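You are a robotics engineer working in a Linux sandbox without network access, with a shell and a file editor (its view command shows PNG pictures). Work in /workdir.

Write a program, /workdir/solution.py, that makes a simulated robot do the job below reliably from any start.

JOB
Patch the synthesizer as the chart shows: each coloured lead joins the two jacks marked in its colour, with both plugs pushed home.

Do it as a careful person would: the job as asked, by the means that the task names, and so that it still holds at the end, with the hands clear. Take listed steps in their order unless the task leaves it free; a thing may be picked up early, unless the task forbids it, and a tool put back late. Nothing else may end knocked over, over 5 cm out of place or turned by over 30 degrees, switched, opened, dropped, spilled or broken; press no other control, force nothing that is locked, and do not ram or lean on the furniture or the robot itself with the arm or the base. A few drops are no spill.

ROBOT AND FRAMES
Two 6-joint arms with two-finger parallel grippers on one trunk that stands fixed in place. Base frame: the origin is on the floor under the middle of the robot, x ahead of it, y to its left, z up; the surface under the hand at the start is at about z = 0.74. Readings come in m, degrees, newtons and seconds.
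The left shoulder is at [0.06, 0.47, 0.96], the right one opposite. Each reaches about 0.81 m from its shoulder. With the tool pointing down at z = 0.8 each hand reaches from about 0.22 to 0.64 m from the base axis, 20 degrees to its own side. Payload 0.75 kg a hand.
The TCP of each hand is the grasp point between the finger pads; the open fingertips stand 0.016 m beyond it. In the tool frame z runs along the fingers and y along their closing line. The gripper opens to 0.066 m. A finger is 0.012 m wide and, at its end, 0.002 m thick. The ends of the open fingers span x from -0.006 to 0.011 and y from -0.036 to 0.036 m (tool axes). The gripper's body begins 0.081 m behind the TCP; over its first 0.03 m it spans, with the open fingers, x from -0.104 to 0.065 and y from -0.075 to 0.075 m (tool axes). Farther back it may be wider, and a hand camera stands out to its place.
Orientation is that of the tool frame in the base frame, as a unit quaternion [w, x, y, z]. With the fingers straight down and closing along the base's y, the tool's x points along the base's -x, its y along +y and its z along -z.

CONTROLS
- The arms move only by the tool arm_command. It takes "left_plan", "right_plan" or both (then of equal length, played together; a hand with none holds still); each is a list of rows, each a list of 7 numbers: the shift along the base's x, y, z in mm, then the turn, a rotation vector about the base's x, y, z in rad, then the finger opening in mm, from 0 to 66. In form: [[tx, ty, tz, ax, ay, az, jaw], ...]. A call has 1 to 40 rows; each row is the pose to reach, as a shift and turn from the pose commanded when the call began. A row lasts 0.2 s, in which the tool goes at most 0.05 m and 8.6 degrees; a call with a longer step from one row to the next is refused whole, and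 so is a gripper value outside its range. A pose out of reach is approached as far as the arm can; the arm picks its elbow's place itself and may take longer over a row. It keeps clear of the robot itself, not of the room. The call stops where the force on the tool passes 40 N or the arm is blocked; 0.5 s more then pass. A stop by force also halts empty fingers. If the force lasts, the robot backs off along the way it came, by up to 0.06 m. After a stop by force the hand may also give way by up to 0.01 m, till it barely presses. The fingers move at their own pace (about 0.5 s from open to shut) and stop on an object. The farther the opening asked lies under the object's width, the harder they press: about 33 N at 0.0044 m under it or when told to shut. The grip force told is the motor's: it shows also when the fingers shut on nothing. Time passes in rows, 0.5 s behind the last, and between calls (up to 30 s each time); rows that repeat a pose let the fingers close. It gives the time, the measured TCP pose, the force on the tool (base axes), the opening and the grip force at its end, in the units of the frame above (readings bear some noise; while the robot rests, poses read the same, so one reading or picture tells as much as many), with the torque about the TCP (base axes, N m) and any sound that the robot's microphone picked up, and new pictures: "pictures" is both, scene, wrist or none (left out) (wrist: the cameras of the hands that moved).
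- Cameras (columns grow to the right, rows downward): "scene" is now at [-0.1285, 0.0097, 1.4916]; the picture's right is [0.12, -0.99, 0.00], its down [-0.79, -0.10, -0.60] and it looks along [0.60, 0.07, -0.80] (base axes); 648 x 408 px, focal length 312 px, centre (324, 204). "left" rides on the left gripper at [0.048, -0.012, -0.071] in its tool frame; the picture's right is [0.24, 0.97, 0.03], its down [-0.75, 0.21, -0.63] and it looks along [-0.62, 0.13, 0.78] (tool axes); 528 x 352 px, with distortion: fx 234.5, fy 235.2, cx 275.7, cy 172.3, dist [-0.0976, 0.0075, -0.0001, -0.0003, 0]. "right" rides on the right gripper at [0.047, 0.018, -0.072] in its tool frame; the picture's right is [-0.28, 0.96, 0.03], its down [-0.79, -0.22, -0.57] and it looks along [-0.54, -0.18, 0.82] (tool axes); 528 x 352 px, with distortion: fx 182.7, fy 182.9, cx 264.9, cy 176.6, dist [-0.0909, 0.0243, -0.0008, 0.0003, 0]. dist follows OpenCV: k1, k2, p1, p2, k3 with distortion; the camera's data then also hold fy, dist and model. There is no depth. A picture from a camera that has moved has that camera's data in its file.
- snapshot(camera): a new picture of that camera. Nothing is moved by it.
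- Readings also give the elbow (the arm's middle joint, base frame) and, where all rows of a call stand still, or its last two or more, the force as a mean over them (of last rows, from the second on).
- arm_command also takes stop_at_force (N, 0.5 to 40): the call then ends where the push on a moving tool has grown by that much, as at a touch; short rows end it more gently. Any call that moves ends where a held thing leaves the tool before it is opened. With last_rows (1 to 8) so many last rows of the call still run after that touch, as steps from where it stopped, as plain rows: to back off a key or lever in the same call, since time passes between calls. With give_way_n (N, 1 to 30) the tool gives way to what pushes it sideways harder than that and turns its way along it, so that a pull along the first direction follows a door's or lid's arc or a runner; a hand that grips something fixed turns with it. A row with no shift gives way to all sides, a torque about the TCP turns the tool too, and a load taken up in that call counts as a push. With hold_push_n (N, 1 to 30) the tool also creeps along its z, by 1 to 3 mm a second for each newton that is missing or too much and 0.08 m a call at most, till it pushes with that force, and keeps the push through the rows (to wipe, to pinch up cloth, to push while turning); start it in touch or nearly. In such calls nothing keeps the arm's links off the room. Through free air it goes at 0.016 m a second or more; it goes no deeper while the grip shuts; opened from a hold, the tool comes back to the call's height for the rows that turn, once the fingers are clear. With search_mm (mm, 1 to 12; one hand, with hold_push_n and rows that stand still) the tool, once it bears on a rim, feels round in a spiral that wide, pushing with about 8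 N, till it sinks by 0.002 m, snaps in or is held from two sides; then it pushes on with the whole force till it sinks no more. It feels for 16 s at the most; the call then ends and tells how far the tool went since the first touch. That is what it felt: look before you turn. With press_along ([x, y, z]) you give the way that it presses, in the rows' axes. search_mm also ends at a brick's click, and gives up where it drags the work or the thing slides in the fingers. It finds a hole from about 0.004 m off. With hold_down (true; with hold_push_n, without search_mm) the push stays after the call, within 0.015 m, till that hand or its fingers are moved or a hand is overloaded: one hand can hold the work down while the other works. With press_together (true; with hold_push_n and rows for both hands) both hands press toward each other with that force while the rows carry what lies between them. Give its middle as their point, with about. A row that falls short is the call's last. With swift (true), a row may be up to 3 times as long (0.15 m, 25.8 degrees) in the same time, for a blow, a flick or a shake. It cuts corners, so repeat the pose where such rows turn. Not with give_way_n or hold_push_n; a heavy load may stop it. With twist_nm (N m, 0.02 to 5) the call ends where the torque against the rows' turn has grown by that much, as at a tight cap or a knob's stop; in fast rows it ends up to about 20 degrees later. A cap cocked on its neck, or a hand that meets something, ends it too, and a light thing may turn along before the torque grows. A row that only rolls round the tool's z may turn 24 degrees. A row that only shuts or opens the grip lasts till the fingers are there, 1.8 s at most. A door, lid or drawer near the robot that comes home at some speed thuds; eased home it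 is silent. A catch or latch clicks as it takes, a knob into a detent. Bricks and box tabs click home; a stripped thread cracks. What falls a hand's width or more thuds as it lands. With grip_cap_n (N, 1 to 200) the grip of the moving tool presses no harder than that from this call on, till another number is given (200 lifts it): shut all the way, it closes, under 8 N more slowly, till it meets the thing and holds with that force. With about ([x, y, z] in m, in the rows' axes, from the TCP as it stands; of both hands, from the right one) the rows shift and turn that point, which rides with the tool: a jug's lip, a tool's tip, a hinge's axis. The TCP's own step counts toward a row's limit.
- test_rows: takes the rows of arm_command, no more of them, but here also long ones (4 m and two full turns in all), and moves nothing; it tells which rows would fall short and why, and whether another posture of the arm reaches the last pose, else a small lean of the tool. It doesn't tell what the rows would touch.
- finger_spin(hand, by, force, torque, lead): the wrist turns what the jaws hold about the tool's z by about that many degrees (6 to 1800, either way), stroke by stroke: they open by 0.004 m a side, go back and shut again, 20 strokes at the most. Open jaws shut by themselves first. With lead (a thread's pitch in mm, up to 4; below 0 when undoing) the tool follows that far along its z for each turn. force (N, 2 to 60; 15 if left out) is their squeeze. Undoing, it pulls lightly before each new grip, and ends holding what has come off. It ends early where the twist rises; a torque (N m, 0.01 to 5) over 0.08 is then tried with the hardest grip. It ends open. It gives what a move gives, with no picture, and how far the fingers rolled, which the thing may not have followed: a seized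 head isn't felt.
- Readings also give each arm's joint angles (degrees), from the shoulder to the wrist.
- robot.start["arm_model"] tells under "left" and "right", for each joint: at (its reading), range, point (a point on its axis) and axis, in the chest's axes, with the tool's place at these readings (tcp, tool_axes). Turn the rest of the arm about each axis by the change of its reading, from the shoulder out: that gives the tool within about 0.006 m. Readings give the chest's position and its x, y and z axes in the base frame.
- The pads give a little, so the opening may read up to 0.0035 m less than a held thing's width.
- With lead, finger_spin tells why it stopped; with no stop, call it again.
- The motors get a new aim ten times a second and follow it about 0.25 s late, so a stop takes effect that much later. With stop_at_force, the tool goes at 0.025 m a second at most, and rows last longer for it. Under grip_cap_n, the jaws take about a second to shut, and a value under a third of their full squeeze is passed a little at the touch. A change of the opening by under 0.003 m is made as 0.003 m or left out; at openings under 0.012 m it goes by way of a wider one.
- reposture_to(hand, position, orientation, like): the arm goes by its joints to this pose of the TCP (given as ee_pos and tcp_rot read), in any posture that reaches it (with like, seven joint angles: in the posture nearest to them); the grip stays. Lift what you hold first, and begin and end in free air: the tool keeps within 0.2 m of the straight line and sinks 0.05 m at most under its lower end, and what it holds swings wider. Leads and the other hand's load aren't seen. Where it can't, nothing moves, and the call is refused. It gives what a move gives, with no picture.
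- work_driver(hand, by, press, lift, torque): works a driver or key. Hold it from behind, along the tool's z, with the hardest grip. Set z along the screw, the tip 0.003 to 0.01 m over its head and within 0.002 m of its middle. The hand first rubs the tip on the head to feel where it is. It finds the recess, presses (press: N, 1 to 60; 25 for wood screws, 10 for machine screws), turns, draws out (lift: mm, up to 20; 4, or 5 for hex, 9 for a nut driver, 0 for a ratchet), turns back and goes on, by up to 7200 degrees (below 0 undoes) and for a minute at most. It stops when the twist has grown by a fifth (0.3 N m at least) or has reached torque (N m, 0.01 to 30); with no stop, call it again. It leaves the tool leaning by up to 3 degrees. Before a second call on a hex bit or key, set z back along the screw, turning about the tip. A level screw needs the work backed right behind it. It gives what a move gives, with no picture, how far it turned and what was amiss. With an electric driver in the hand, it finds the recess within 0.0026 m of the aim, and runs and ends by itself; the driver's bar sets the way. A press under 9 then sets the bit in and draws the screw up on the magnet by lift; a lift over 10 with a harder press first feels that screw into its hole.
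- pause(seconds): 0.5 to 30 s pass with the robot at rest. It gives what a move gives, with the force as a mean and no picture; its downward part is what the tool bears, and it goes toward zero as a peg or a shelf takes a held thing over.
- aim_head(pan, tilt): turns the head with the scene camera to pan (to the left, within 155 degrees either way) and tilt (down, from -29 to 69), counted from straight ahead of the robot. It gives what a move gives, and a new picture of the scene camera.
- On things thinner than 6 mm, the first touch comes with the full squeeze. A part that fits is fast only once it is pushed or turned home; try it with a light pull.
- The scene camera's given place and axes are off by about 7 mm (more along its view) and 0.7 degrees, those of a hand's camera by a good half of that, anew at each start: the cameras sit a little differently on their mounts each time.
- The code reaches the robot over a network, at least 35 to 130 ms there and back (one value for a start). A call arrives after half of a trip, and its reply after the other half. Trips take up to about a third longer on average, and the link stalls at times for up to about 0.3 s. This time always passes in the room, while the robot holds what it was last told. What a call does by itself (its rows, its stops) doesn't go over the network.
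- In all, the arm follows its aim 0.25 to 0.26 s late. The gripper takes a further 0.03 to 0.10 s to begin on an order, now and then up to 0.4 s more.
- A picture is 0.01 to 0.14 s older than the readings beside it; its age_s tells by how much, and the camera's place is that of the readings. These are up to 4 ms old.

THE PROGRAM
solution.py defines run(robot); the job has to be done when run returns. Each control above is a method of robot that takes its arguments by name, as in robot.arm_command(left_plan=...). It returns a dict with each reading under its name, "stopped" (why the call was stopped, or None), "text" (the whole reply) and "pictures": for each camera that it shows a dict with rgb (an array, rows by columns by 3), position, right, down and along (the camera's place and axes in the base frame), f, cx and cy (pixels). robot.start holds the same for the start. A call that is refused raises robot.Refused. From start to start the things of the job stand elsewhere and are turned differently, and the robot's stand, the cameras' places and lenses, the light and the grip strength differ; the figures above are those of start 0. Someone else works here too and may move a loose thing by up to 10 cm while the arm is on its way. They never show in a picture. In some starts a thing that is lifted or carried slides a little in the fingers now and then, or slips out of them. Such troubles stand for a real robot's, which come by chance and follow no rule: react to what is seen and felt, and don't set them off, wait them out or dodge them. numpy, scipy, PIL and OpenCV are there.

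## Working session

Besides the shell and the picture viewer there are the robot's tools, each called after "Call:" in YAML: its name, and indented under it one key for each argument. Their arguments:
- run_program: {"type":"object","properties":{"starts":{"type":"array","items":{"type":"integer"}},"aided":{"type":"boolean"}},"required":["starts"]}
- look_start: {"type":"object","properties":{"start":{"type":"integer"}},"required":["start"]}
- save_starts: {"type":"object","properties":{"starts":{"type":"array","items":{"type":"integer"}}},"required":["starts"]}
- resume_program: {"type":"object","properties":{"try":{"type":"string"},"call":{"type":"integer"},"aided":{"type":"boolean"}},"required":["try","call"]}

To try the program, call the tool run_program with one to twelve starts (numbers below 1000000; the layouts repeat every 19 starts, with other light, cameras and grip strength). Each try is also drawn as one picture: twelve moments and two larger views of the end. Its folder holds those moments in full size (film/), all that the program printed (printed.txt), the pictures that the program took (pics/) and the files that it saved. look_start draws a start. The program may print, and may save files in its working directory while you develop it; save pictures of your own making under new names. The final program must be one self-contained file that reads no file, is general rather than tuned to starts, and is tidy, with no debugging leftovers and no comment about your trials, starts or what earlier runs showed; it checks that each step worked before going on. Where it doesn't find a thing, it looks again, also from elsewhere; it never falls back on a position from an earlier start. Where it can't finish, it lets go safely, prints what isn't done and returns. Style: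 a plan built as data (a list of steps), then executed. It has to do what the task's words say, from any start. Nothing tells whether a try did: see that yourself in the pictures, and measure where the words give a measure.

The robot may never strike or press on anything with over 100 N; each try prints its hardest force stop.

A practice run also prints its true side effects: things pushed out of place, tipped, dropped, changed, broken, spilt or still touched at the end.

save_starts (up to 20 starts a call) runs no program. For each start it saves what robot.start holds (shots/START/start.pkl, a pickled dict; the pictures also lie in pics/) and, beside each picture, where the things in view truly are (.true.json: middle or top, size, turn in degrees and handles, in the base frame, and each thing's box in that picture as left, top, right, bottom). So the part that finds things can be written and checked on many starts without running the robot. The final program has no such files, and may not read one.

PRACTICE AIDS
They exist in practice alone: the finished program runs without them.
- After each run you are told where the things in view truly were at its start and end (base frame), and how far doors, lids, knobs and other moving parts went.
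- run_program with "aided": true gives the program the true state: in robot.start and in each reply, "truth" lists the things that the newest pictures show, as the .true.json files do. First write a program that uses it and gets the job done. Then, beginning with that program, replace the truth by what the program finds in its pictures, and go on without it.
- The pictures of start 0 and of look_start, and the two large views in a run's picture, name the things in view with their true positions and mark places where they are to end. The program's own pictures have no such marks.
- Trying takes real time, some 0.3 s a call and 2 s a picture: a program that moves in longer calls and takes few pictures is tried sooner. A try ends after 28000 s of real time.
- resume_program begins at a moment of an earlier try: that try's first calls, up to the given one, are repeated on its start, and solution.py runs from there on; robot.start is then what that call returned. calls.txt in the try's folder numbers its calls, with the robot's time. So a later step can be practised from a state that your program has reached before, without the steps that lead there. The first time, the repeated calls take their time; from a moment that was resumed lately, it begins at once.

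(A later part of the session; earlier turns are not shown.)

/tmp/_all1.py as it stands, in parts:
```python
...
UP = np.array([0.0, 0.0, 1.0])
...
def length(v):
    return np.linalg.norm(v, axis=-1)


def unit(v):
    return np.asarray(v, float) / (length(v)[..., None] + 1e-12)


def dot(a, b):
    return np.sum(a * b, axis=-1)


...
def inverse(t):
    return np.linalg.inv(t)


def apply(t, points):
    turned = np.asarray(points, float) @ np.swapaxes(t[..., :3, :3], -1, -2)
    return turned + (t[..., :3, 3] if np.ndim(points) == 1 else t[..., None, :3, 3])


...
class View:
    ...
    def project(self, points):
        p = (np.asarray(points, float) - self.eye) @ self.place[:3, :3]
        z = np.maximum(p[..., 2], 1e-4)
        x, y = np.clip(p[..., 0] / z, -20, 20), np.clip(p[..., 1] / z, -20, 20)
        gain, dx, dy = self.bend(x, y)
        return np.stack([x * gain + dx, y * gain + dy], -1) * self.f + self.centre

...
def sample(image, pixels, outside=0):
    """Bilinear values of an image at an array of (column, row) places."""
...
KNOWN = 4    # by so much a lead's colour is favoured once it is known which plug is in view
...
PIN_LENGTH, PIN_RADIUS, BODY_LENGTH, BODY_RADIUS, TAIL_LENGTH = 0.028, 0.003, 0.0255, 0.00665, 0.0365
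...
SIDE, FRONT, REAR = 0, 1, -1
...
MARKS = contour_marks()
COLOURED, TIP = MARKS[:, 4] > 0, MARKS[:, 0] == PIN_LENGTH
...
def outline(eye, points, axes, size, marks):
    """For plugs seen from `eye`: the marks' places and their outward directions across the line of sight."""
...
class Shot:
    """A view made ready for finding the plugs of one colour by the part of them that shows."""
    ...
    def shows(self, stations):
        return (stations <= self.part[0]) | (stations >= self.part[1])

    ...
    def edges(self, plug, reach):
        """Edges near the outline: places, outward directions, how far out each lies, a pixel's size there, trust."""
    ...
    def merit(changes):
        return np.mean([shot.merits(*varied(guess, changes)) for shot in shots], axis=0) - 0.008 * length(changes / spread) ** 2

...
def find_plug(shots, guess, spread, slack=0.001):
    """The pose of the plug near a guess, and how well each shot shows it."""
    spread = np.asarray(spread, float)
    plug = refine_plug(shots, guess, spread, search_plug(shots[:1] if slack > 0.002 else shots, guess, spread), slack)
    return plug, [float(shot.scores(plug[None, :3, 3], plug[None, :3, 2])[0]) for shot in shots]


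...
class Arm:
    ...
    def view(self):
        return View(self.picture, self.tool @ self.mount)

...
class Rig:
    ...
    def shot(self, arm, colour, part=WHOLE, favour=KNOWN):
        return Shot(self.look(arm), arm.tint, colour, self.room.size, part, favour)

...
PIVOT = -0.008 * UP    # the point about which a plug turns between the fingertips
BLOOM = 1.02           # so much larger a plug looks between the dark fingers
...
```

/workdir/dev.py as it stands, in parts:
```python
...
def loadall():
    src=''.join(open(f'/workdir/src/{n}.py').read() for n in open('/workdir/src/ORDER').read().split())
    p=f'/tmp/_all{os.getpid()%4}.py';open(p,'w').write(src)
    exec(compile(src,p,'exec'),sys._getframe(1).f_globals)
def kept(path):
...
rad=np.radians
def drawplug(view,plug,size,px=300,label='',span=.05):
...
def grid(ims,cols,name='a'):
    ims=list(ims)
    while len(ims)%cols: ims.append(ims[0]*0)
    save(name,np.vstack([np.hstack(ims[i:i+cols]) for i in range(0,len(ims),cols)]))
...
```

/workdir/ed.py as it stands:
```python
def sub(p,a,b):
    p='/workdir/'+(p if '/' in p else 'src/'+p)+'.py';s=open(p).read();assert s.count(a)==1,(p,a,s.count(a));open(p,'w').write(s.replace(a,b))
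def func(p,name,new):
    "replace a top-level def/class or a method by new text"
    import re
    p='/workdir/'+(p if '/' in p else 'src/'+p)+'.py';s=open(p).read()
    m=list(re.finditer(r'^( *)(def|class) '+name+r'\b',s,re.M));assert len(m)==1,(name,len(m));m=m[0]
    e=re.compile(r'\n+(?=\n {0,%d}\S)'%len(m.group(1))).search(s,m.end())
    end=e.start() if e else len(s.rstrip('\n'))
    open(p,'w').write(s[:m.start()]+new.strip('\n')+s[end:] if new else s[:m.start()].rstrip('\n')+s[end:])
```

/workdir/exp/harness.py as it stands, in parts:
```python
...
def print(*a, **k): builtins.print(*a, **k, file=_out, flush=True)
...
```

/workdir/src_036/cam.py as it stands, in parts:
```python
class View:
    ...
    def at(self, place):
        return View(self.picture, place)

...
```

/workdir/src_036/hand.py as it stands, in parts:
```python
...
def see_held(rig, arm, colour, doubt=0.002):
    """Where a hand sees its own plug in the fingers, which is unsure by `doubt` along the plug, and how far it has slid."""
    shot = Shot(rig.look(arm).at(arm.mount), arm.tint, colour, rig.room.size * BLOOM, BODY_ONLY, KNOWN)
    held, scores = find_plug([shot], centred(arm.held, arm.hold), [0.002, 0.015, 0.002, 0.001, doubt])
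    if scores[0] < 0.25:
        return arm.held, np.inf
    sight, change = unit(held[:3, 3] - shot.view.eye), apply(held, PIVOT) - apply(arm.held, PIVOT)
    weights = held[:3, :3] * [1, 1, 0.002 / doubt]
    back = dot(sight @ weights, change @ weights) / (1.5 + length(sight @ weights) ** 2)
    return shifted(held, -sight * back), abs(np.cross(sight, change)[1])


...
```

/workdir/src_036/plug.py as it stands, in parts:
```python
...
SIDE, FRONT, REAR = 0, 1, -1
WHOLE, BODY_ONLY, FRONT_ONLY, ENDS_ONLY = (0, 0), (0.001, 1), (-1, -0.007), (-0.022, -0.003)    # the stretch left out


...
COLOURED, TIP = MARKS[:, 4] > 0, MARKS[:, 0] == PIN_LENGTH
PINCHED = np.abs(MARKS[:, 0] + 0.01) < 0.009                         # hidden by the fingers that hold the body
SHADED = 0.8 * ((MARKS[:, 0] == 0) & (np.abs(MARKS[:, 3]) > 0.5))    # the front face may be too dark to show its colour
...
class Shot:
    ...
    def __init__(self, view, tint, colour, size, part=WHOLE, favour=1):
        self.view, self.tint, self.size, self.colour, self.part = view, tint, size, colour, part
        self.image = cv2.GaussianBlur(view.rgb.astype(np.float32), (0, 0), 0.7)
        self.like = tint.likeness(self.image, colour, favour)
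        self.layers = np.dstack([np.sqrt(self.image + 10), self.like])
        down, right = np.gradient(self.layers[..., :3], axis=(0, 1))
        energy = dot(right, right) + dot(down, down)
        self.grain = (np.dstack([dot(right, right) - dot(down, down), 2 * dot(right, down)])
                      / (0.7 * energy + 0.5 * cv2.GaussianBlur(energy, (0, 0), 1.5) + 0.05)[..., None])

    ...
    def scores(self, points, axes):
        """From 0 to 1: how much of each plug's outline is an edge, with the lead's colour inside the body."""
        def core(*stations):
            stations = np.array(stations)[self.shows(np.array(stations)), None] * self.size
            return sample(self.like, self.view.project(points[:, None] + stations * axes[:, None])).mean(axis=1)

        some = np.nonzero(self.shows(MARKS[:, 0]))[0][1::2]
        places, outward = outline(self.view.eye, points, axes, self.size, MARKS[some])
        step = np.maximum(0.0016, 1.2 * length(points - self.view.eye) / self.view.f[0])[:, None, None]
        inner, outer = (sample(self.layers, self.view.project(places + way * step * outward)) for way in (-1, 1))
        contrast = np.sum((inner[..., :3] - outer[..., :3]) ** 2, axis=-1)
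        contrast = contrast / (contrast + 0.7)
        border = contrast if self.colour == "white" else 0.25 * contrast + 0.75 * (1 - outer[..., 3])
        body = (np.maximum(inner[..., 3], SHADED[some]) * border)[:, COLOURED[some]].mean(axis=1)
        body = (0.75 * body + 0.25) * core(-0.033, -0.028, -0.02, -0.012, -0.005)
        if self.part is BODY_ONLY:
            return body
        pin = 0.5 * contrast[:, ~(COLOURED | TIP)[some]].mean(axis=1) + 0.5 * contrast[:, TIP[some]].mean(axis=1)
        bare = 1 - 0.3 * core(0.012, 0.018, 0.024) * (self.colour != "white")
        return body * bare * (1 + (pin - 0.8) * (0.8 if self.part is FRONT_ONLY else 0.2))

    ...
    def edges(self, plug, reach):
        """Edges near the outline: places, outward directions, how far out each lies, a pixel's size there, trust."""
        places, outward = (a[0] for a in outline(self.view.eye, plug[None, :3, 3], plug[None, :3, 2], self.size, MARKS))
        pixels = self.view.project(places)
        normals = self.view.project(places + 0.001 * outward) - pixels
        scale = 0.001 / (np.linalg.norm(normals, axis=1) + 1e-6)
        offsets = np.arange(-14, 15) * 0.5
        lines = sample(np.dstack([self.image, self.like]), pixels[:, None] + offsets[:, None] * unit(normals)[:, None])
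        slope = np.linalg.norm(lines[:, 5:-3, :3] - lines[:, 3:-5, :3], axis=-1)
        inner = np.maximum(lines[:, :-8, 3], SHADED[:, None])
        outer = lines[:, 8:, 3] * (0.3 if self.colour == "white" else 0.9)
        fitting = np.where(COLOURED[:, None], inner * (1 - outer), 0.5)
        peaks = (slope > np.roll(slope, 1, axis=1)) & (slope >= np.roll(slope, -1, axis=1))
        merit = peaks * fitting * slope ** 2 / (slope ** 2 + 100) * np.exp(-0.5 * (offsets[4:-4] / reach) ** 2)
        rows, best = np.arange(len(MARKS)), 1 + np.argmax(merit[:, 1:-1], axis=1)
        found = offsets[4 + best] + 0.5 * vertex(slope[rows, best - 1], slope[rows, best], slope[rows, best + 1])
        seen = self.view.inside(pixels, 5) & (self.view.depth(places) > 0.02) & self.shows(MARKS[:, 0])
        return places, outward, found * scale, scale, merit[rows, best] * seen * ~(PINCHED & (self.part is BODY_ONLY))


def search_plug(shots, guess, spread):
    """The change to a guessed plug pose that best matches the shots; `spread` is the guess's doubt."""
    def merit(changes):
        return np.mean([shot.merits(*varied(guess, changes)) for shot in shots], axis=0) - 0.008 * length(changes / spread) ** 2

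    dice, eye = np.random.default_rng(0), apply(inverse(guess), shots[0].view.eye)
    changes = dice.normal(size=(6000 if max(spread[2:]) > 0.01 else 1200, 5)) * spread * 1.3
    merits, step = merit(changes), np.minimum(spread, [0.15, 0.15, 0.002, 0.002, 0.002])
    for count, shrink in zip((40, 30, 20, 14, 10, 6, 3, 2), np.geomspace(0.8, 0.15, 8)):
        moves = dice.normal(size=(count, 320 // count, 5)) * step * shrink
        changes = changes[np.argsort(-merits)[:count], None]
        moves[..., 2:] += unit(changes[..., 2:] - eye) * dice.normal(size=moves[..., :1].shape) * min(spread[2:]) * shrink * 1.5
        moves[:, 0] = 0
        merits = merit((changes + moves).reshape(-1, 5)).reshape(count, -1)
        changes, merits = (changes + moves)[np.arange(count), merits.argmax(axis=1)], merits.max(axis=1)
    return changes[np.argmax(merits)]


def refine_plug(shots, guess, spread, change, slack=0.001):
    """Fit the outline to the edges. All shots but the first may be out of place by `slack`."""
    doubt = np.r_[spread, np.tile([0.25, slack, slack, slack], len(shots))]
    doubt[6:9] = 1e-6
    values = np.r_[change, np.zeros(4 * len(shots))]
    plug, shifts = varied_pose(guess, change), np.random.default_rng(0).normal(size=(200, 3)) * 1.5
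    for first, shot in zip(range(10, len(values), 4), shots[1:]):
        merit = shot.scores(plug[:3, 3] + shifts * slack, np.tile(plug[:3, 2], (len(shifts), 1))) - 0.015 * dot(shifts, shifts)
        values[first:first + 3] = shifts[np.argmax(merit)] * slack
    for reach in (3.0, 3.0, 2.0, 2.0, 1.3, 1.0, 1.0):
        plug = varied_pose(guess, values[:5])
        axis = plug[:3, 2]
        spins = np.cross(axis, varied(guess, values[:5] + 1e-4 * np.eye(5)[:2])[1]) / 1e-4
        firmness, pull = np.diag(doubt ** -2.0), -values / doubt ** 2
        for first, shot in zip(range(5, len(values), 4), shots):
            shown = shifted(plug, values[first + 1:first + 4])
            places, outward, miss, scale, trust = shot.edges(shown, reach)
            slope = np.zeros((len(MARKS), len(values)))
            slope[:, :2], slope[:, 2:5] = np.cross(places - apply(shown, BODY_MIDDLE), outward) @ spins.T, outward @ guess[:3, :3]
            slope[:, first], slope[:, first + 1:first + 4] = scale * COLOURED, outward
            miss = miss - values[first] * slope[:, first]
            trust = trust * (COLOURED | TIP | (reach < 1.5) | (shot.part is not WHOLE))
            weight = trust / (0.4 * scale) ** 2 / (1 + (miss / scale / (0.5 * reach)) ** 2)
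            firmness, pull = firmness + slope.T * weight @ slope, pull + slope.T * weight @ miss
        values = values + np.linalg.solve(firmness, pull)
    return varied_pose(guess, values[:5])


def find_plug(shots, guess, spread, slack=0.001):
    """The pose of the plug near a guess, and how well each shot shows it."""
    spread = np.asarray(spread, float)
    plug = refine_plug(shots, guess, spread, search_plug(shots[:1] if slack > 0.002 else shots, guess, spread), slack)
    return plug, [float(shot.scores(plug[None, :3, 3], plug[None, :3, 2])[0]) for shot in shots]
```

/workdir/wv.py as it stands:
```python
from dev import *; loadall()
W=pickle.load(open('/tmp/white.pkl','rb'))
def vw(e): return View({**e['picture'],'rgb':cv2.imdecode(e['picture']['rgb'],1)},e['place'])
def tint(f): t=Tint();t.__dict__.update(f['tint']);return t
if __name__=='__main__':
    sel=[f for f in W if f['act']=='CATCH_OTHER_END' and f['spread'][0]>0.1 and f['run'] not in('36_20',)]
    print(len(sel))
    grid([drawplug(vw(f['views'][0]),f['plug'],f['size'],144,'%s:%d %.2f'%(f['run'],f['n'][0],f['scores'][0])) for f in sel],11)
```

View /workdir/v/a.png

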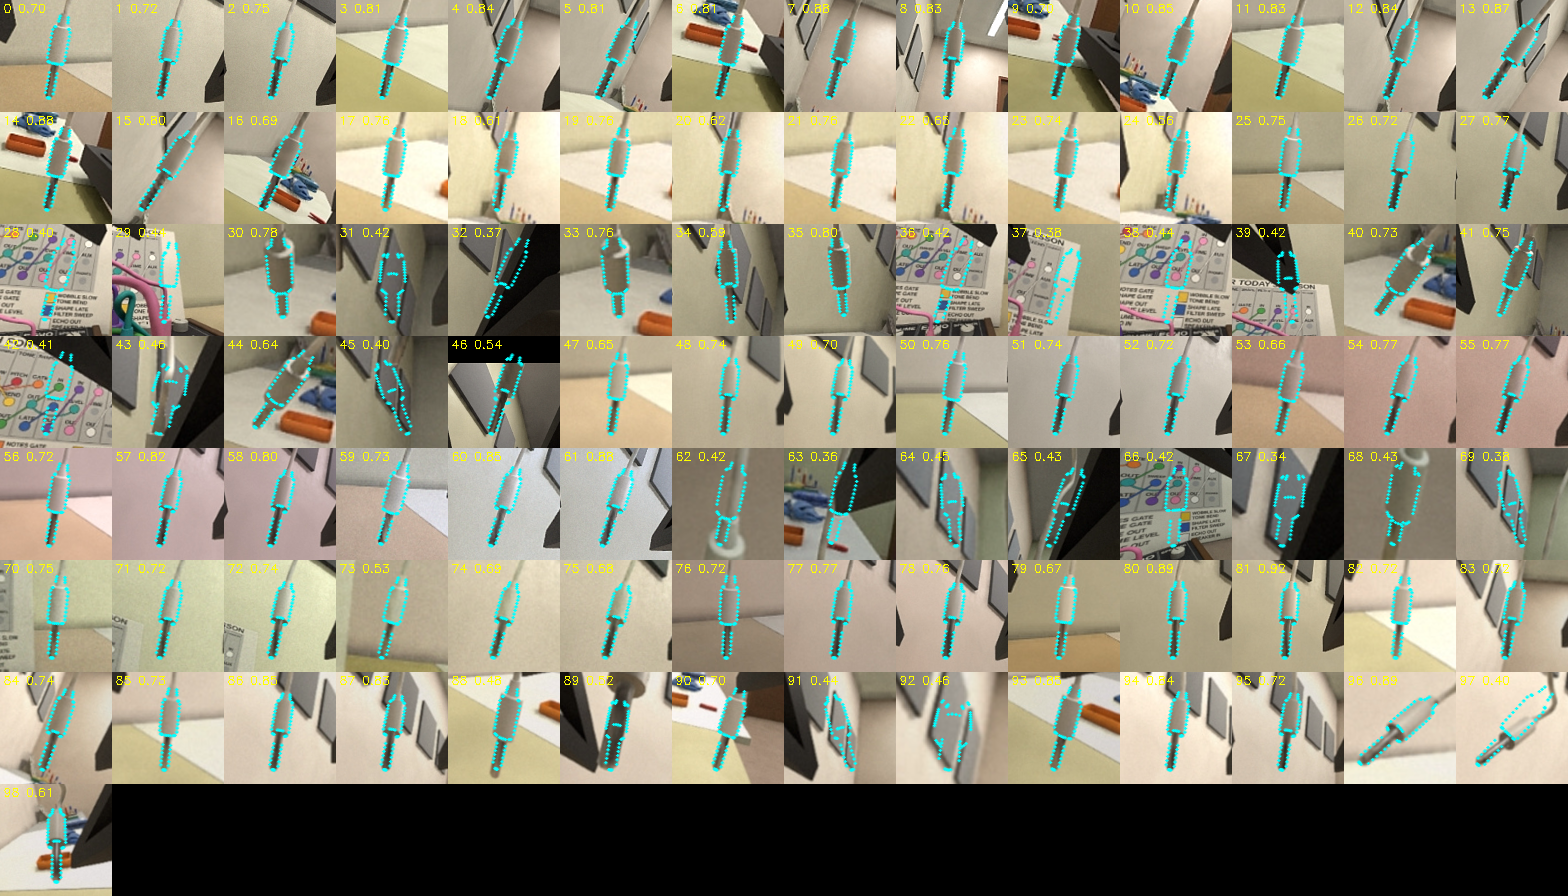

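```bash
cd /workdir && python - <<'E'
from ed import *
sub('plug','''WHOLE, BODY_ONLY, FRONT_ONLY, ENDS_ONLY = (0, 0), (0.001, 1), (-1, -0.007), (-0.022, -0.003)    # the stretch left out
''','''# What shows of a plug, told by the stretch that is left out. OWN is a hand's view of the plug whose body it holds.
WHOLE, BODY_ONLY, OWN, FRONT_ONLY, ENDS_ONLY = (0, 0), (0.013, 1), (0.001, 1), (-1, -0.007), (-0.022, -0.003)
''')
sub('plug','''PINCHED = np.abs''','''STRETCH = np.where(MARKS[:, 2] == SIDE, MARKS[:, 3], 0) + 3 * COLOURED    # the two sides and the ends, of pin and body
PINCHED = np.abs''')
sub('plug','''        self.view, self.tint, self.size, self.colour, self.part = view, tint, size, colour, part
''','''        self.view, self.tint, self.size, self.colour, self.part = view, tint, size, colour, part
        self.by_edges = colour == "white" and favour > 1    # in the air, white takes on the tint of the room
        self.plain = self.shows(MARKS[:, 0]) & ~(PINCHED & (part is OWN))
''')
sub('plug','''        if self.part is BODY_ONLY:
            return body''','''        if not self.shows(PIN_LENGTH):
            return body''')
func('plug','merits','''    def crispness(self, points, axes):
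        """How exactly edges run along all stretches of each outline; about 0.45 at most by chance."""
        some = self.plain & (COLOURED | self.shows(PIN_LENGTH))
        places, outward = outline(self.view.eye, points, axes, self.size, MARKS[some])
        pixels = self.view.project(places)
        right, down = np.moveaxis(unit(self.view.project(places + 0.001 * outward) - pixels), -1, 0)
        along = dot(sample(self.grain, pixels), np.stack([right ** 2 - down ** 2, 2 * right * down], -1))
        stretches = [along[:, STRETCH[some] == stretch].mean(axis=1) for stretch in set(STRETCH[some])]
        return np.mean(stretches, axis=0) - 0.3 * np.std(stretches, axis=0)

    def merits(self, points, axes, strict=False):
        """Scores and crispness in one figure."""
        scores, crispness = self.scores(points, axes), self.crispness(points, axes)
        if self.by_edges:
            return 0.25 * scores + 0.9 * crispness
        return scores * (1 + (crispness - 0.45) * (1.5 if strict or self.colour == "white" else 0.6))

    def trust(self, plug):
        """From 0 to 1: how surely the plug is there, by its colour or by its edges."""
        points, axes = plug[None, :3, 3], plug[None, :3, 2]
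        return max(self.scores(points, axes)[0] * (0.45 if self.by_edges else 1), 2 * self.crispness(points, axes)[0] - 0.55)
''')
sub('plug''',''' & self.shows(MARKS[:, 0])
        return places, outward, found * scale, scale, merit[rows, best] * seen * ~(PINCHED & (self.part is BODY_ONLY))''',''' & self.plain
        return places, outward, found * scale, scale, merit[rows, best] * seen''')
sub('plug','''        fitting = np.where(COLOURED[:, None], inner * (1 - outer), 0.5)''','''        fitting = np.where(COLOURED[:, None], 1 if self.by_edges else inner * (1 - outer), 0.5)''')
sub('plug','''    changes = dice.normal(size=(6000 if max(spread[2:]) > 0.01 else 1200, 5)) * spread * 1.3
''','''    effort = 4 if shots[0].by_edges else 1
    changes = dice.normal(size=(effort * (5000 if max(spread / [30, 30, 1, 1, 1]) > 0.01 else 1200), 5)) * spread * 1.3
''')
sub('plug','''zip((40, 30, 20, 14, 10, 6, 3, 2), np.geomspace(0.8, 0.15, 8)):
        moves = dice.normal(size=(count, 320 // count, 5))''','''zip(effort * np.array([40, 30, 20, 14, 10, 6, 3, 2]), np.geomspace(0.8, 0.15, 8)):
        moves = dice.normal(size=(count, effort * 320 // count, 5))''')
sub('plug','''    for reach in (3.0, 3.0, 2.0, 2.0, 1.3, 1.0, 1.0):''','''    for reach in (3.0, 3.0, 2.0, 2.0, 1.3, 1.0, 1.0)[3 * shots[0].by_edges:]:''')
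sub('plug','''normal(size=(200, 3)) * 1.5''','''normal(size=(600, 3)) * 1.5''')
sub('plug','''merit = shot.scores(plug[:3, 3] + shifts''','''merit = shot.merits(plug[:3, 3] + shifts''')
sub('plug','''[float(shot.scores(plug[None, :3, 3], plug[None, :3, 2])[0]) for shot in shots]''','''[shot.trust(plug) for shot in shots]''')
sub('plug','''(shot.part is not WHOLE))''','''(shot.part in (FRONT_ONLY, ENDS_ONLY)))''')
sub('hand','BLOOM, BODY_ONLY','BLOOM, OWN');sub('seat','BLOOM, BODY_ONLY','BLOOM, OWN')
E
cat > wk.py <<'E'
from wv import *
import time
kind=sys.argv[1];ims=[];t0=time.time();out=[]
for f in W:
    e=f['views'][0];rel=inverse(e['tool'])@f['guess'];k=f['who']
    if k=='see_plug': k='catch' if f['act'][0]=='C' else 'ready' if rel[2,2]>.75 else 'pin'
    if k=='catch' and f['spread'][0]<.1: k='swing'
    if k not in kind.split(','): continue
    part=dict(catch=WHOLE,swing=WHOLE,ready=BODY_ONLY,pin=FRONT_ONLY,see_held=OWN,see_slant=FRONT_ONLY,pick_up=WHOLE,see_standing=OWN)[k]
    vs=[vw(e) for e in f['views']];guess=f['guess']
    if k=='see_held': guess=e['tool']@guess
    shots=[Shot(v,tint(f),'white',f['size']*(BLOOM if part is OWN else 1),part,1 if k=='pick_up' else KNOWN) for v in vs]
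    p,s=find_plug(shots,guess,f['spread'],.004 if k=='catch' else .0005)
    dpx=length(vs[0].project(apply(p,UP*[[0],[-.03]]))-vs[0].project(apply(f['plug'],UP*[[0],[-.03]]))).max()
    out.append((s[0],dpx))
    if s[0]<float(sys.argv[2]) or dpx>2.5: ims.append(drawplug(vs[0],p,f['size'],132,'%s:%d %.2f'%(f['run'][3:],f['n'][0],s[0])))
print(len(out),len(ims),np.percentile(np.array(out),[5,25,50,75,95],axis=0).T,(time.time()-t0)/len(out));grid(ims,12)
E
python wk.py ready,pin 0.55
```

```text
123 55 [[ 0.2276  0.4169  0.7165  0.8941  1.0924]
 [ 0.1109  0.3557  0.6862  2.3965 14.2329]] 0.386605933429749
```

View /workdir/v/a.png

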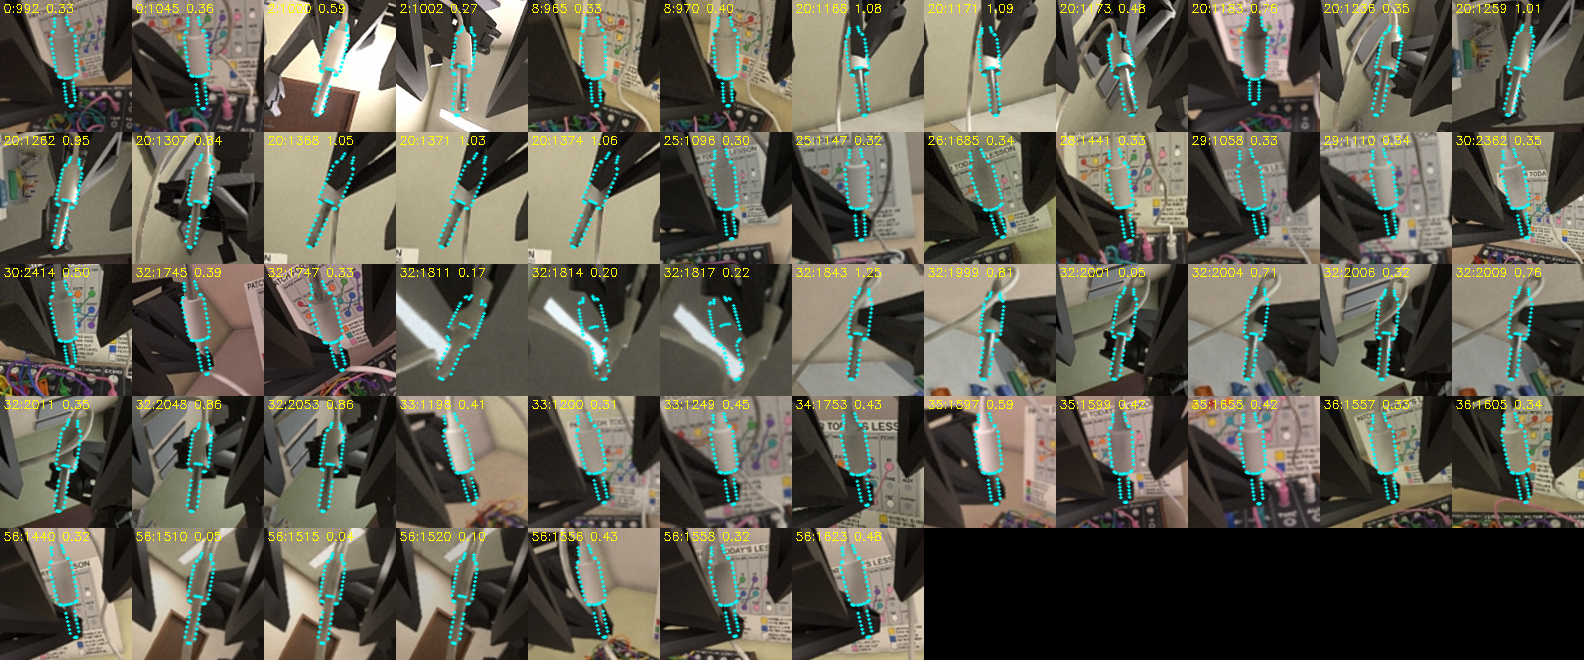

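```bash
cd /workdir && python wk.py see_held 0.3 && cp v/a.png v/b.png && python wk.py see_slant,pick_up 0.5 && python -c "
import cv2,numpy as np
cv2.imwrite('v/a.png',np.vstack([(255*(cv2.imread('v/b.png')/255.)**.7).astype('uint8'),cv2.imread('v/a.png')]))"
```

```text
80 27 [[0.2007 0.3529 0.4585 0.6672 0.8684]
 [0.0997 0.3917 1.0506 2.3938 4.5475]] 0.21919699311256408
104 20 [[ 0.3721  0.6192  0.7882  0.8864  1.304 ]
 [ 0.0293  0.0645  0.1354  0.2546 10.3158]] 0.17543495847628668
```

View /workdir/v/a.png

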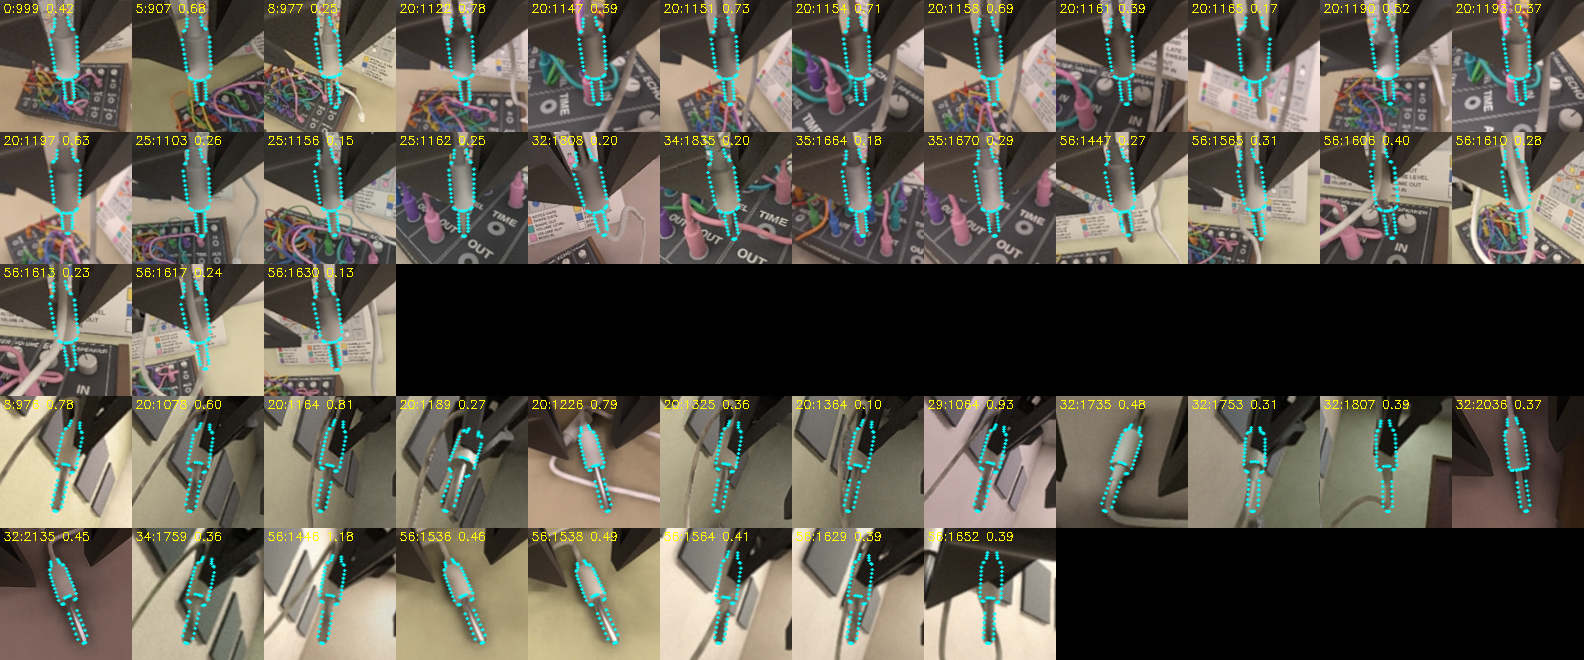

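```bash
cd /workdir && cat > wh.py <<'E'
from wv import *
H=[f for f in W if f['who']=='see_held']
pairs=[(a,b) for a,b in zip(H,H[1:]) if a['run']==b['run'] and a['act']!='PLUG_IN' and b['act']=='PLUG_IN' and b['n'][0]-a['n'][0]<45 and not(a['run']=='36_56' and a['n'][0]>1550)]
def fit(f,guess,mode):
    v=vw(f['views'][0]);tool=f['views'][0]['tool'];v=v.at(inverse(tool)@v.place);t=tint(f)
    if 'g' in mode:
        core=sample(v.rgb,v.project(apply(guess,np.linspace(-.02,-.002,10)[:,None]*UP))).astype(float)
        c=core[np.argsort(core.sum(1))[5:]].mean(0)
        v.rgb=np.clip(v.rgb*(110/c/t.gain if 'w' in mode else max(1,110/c.max())),0,255)
    sh=Shot(v,t,'white',f['size']*BLOOM,OWN,KNOWN);sh.by_edges='e' in mode
    p,s=find_plug([sh],guess,[0.002,0.015,0.002,0.001,0.002]);return p,s[0],v
for mode in ('e','','g','gw','egw'):
    o=[]
    for a,b in pairs:
        p,s,v=fit(a,a['guess'],mode);q,t,_=fit(b,p,mode)
        sight=unit(p[:3,3]-v.eye);o.append((1e3*abs(np.cross(sight,apply(q,PIVOT)-apply(p,PIVOT))[1]),1e3*abs((apply(q,UP*.028)-apply(p,UP*.028))[1]),min(s,t)))
    o=np.array(o);print('%4s'%mode,len(o),'slid',np.percentile(o[:,0],[50,75,90,100]).round(2),'tip y',np.percentile(o[:,1],[50,75,90,100]).round(2),'score',np.percentile(o[:,2],[0,10,50]).round(2))
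E
python wh.py; cat src/cam.py
```

```text
   e 29 slid [0.08 0.15 0.34 0.42] tip y [0.31 0.55 0.69 0.99] score [0.15 0.25 0.4 ]
     29 slid [0.11 0.25 0.44 0.98] tip y [0.22 0.37 0.65 0.83] score [0.01 0.32 0.66]
   g 29 slid [0.13 0.22 0.43 1.15] tip y [0.27 0.38 0.64 1.29] score [0.01 0.28 0.66]
  gw 29 slid [0.1  0.13 0.23 0.33] tip y [0.24 0.39 0.68 0.89] score [0.36 0.47 0.66]
 egw 29 slid [0.08 0.17 0.33 0.45] tip y [0.23 0.5  0.77 0.9 ] score [0.18 0.32 0.4 ]


class View:
    """A picture with its lens and its camera's pose."""

    def __init__(self, picture, place=None):
        self.picture, self.rgb = picture, picture["rgb"]
        self.f = np.array([picture["f"], picture.get("fy", picture["f"])], float)
        self.centre = np.array([picture["cx"], picture["cy"]], float) - 0.5
        self.dist = np.array(picture.get("dist", np.zeros(5)), float)
        self.told = pose(frame(picture["along"], np.array(picture["right"])), picture["position"])
        self.place = self.told if place is None else place

    def at(self, place):
        return View(self.picture, place)

    @property
    def eye(self):
        return self.place[:3, 3]

    def bend(self, x, y):
        k1, k2, p1, p2, k3 = self.dist
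        r2 = np.minimum(x * x + y * y, 3.0)
        gain = 1 + r2 * (k1 + r2 * (k2 + r2 * k3))
        return gain, 2 * p1 * x * y + p2 * (r2 + 2 * x * x), p1 * (r2 + 2 * y * y) + 2 * p2 * x * y

    def depth(self, points):
        return (np.asarray(points) - self.eye) @ self.place[:3, 2]

    def project(self, points):
        p = (np.asarray(points, float) - self.eye) @ self.place[:3, :3]
        z = np.maximum(p[..., 2], 1e-4)
        x, y = np.clip(p[..., 0] / z, -20, 20), np.clip(p[..., 1] / z, -20, 20)
        gain, dx, dy = self.bend(x, y)
        return np.stack([x * gain + dx, y * gain + dy], -1) * self.f + self.centre

    def rays(self, pixels):
        n = (np.asarray(pixels, float) - self.centre) / self.f
        x, y = n[..., 0], n[..., 1]
        for _ in range(12):
            gain, dx, dy = self.bend(x, y)
            x, y = (n[..., 0] - dx) / gain, (n[..., 1] - dy) / gain
        return unit(np.stack([x, y, np.ones_like(x)], -1)) @ self.place[:3, :3].T

    def on_plane(self, pixels, point, normal=UP):
        rays = self.rays(pixels)
        return self.eye + rays * (np.dot(point - self.eye, normal) / (rays @ normal))[..., None]

    def inside(self, pixels, margin=2):
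        h, w = self.rgb.shape[:2]
        return np.all((pixels > margin) & (pixels < np.array([w, h]) - 1 - margin), axis=-1)


def sample(image, pixels, outside=0):
    """Bilinear values of an image at an array of (column, row) places."""
    flat = np.asarray(pixels, np.float32).reshape(-1, 2)
    padded = np.concatenate([flat, np.zeros((-len(flat) % 256, 2), np.float32)]).reshape(-1, 256, 2)
    if not len(flat):
        return np.zeros(pixels.shape[:-1] + image.shape[2:], image.dtype)
    values = cv2.remap(image, padded, None, cv2.INTER_LINEAR, borderValue=(outside,) * 4)
    return values.reshape((-1,) + image.shape[2:])[:len(flat)].reshape(pixels.shape[:-1] + image.shape[2:])
```

```bash
cd /workdir && cat > op2.py <<'E'
from dev import *; loadall(); import re
R=[]
for d in sorted(glob.glob('/workdir/runs/%03d_start*'%int(sys.argv[1]))):
    rig=kept(sorted(glob.glob(d+'/state_*.bin'))[0])[0];cur=None;c=None;fits=[]
    for l in open(d+'/out.txt'):
        m=re.search(r'\] ([A-Z_]+) ',l)
        if m: cur=m[1];fits=[]
        m=re.search(r'fit see_plug .* d (\S+) (\S+) (\S+) tilt (\S+) (\S+)',l)
        if m: fits.append(np.array(m.groups(),float))
        m=re.search(r'\[(\d+).*grip (\w) 0 (\S+)',l)
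        if m and cur=='CATCH_OTHER_END': c=[m[2]=='l',float(m[3])-6*rig.room.size]
        m2=re.search(r'closed held (\S+) \S+ (\S+) phi (\S+)',l)
        if m2 and cur=='CATCH_OTHER_END': x,z,p=map(float,m2.groups());c+=[x+20*np.sin(rad(p)),z+20*np.cos(rad(p))]
        if m and cur=='HAND_OVER' and c and len(c)==4 and len(fits)==2: R.append(c+[*(fits[0]+fits[1])[3:],length(fits[1][3:])]);c=None
R=np.array(R)
for h in(0,1):
  for name,s in(('deep',R[:,1]<-2.2),('ok',R[:,1]>=-2.2)):
    r=R[s&(R[:,0]==h)];print('left' if h else 'right',name,len(r),'mean',r.mean(0)[1:].round(1),'sd',r.std(0)[1:].round(1))
E
python op2.py 36; python vw.py 8 z 36_28:496,116,246,364 36_33:485,238,357,653
```

```text
right deep 16 mean [-3.5  3.2  9.  -6.7 -7.9  7.5] sd [0.2 1.1 0.6 6.6 4.  4.6]
right ok 46 mean [-1.4  3.1  9.  -4.7 -4.6  4. ] sd [0.5 0.9 0.4 6.3 4.  3.8]
left deep 7 mean [-3.7  2.8  8.9 -5.3  6.5  4.3] sd [0.2 0.4 0.4 2.  2.8 3. ]
left ok 40 mean [-1.4  3.3  9.1 -1.4  1.6  2.7] sd [0.1 1.3 0.6 1.8 1.2 2.5]
```

```bash
cd /workdir && sed -n 1,94p src/kin.py | grep -v '^$' && cat exp/harness.py | head -70 && grep -n "default_rng" src/*.py
```

```text
"""Patch the synthesizer as its chart shows, with one hand that plugs in and one that hands it the plugs."""
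from collections import Counter, namedtuple
import cv2
import numpy as np
from scipy.ndimage import maximum_filter
from scipy.optimize import linear_sum_assignment
from scipy.spatial.transform import Rotation
# ---------------------------------------------------------------------------------------------- geometry
UP = np.array([0.0, 0.0, 1.0])
LEVEL = np.array([1.0, 1.0, 0.0])
X, Y, Z = 0, 1, 2
class Trouble(Exception):
    """A step did not work."""
def length(v):
    return np.linalg.norm(v, axis=-1)
def unit(v):
    return np.asarray(v, float) / (length(v)[..., None] + 1e-12)
def dot(a, b):
    return np.sum(a * b, axis=-1)
def vector(x, y, z):
    return np.stack(np.broadcast_arrays(x, y, z), -1).astype(float)
def heading(angle):
    return vector(np.cos(angle), np.sin(angle), 0)
def bearing(v):
    return np.arctan2(v[..., 1], v[..., 0])
def wrap(angle):
    return (angle + np.pi) % (2 * np.pi) - np.pi
def turn(spin):
    return Rotation.from_rotvec(spin).as_matrix()
def rotvec(matrix):
    return Rotation.from_matrix(matrix).as_rotvec()
def about(axis, angle):
    out, i, j = np.zeros(np.shape(angle) + (3, 3)), (axis + 1) % 3, (axis + 2) % 3
    out[..., axis, axis] = 1
    out[..., i, i] = out[..., j, j] = np.cos(angle)
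    out[..., j, i], out[..., i, j] = np.sin(angle), -np.sin(angle)
    return out
def pose(rotation=np.eye(3), position=np.zeros(3)):
    out = np.zeros(np.broadcast_shapes(np.shape(rotation)[:-2], np.shape(position)[:-1]) + (4, 4))
    out[..., :3, :3], out[..., :3, 3], out[..., 3, 3] = rotation, position, 1
    return out
def inverse(t):
    return np.linalg.inv(t)
def apply(t, points):
    turned = np.asarray(points, float) @ np.swapaxes(t[..., :3, :3], -1, -2)
    return turned + (t[..., :3, 3] if np.ndim(points) == 1 else t[..., None, :3, 3])
def shifted(t, shift):
    return pose(t[..., :3, :3], t[..., :3, 3] + shift)
def nudged(t, change):
    """A pose turned about its own origin by change[:3] and shifted by change[3:6], in the base's axes."""
    return pose(turn(change[..., :3]) @ t[:3, :3], t[:3, 3] + change[..., 3:6])
def frame(z, x):
    z = unit(z)
    x = unit(x - np.dot(x, z) * z)
    return np.column_stack([x, np.cross(z, x), z])


# ---------------------------------------------------------------- development harness
import pickle, builtins, traceback, base64, zlib, io
np.set_printoptions(precision=4, suppress=True, linewidth=200)
rad = np.radians
_out = open("out.txt", "w")
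def print(*a, **k): builtins.print(*a, **k, file=_out, flush=True)
class _Pickler(pickle.Pickler):
    def persistent_id(self, o):
        if isinstance(o, Proxy): return "robot"
        if isinstance(o, Hold): return next(n for n in ("BY_PIN", "BY_BODY", "READY") if globals()[n] is o)
        if isinstance(o, type) and globals().get(o.__name__) is o and o.__module__ == Proxy.__module__: return o.__name__
class _Unpickler(pickle.Unpickler):
    def persistent_load(self, p): return PROXY if p == "robot" else globals()[p]
def _dumps(o):
    b = io.BytesIO(); _Pickler(b).dump(o); return zlib.compress(b.getvalue(), 1)
def checkpoint(state, tag=""):
    open("state_%d.bin" % PROXY.n, "wb").write(_dumps(state)); print("CHECKPOINT", PROXY.n, tag)
def keep(name, o):
    open("keep_%d_%s.bin" % (PROXY.n, name), "wb").write(_dumps(o))
def note(*a):
    print("[%d t=%.0f]" % (PROXY.n, PROXY.t), *a)
class Proxy:
    def __init__(self, robot):
        self.r = robot; self.start = robot.start; self.Refused = robot.Refused; self.log = []; self.n = RESUME_CALL * (robot.start['time'] > 0); self.t = 0; self.rig = None
    def __getattr__(self, name):
        f = getattr(self.r, name)
        def g(**kw):
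            self.n += 1
            r = f(**kw)
            self.t = r.get("time", self.t)
            e = dict(r); e["pictures"] = {c: {**p, "rgb": zlib.crc32(np.ascontiguousarray(p["rgb"]).tobytes())} for c, p in (r.get("pictures") or {}).items()}
            self.log.append((self.n, name, kw, e))
            extra = [l for l in r.get("text", "").split("\n") if any(w in l for w in ("sound", "heard", "short", "stopp", "click", "thud"))]
            if extra: note("   >>", extra)
            return r
        return g
def run(robot):
    global PROXY
    PROXY = Proxy(robot)
    try:
        main(PROXY, _Unpickler(io.BytesIO(zlib.decompress(base64.b64decode(STATE)))).load() if STATE and PROXY.n else None)
    except Exception:
        print("\n".join(l for l in traceback.format_exc().split("\n")[3:] if l.strip(" ~^"))); builtins.print("EXC")
    finally:
        pickle.dump(PROXY.log, open("log.pkl", "wb"))
def show(arm, goal=None, tag=""):
    t = arm.tool
    e = "" if goal is None else "err %s %s" % (((t - goal)[:3, 3] * 1000).round(1), np.degrees(rotvec(t[:3, :3] @ goal[:3, :3].T)).round(1))
    note(tag, arm.hand, t[:3, 3], e, "q", np.degrees(arm.q).round(), "F", arm.force, "open", arm.opening)
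def grasp_on(plug,s,h,phi,depth=.009):
    a=plug[:3,2];h=unit(h-np.dot(h,a)*a)
    ax=frame(a*np.cos(phi)+h*np.sin(phi),a*np.sin(phi)-h*np.cos(phi))
    return pose(ax,plug[:3,3]+a*s-ax@[.002,0,depth])
def moved(T,d): return pose(T[:3,:3],T[:3,3]+d)
def pshow(tag,p,arm,sc=None):
    h=inverse(arm.tool)@p
    note(tag,np.round(sc,2) if sc else '',p[:3,3],p[:3,2],'in',arm.hand,(h[:3,3]*1e3).round(1),np.degrees([np.arctan2(h[0,2],h[2,2]),h[1,2]]).round(1))
src/kin.py:117:    dice = np.random.default_rng(0)
src/pick.py:90:    dice, found = np.random.default_rng(0), []
src/plug.py:149:    dice, eye = np.random.default_rng(0), apply(inverse(guess), shots[0].view.eye)
src/plug.py:168:    plug, shifts = varied_pose(guess, change), np.random.default_rng(0).normal(size=(600, 3)) * 1.5
```

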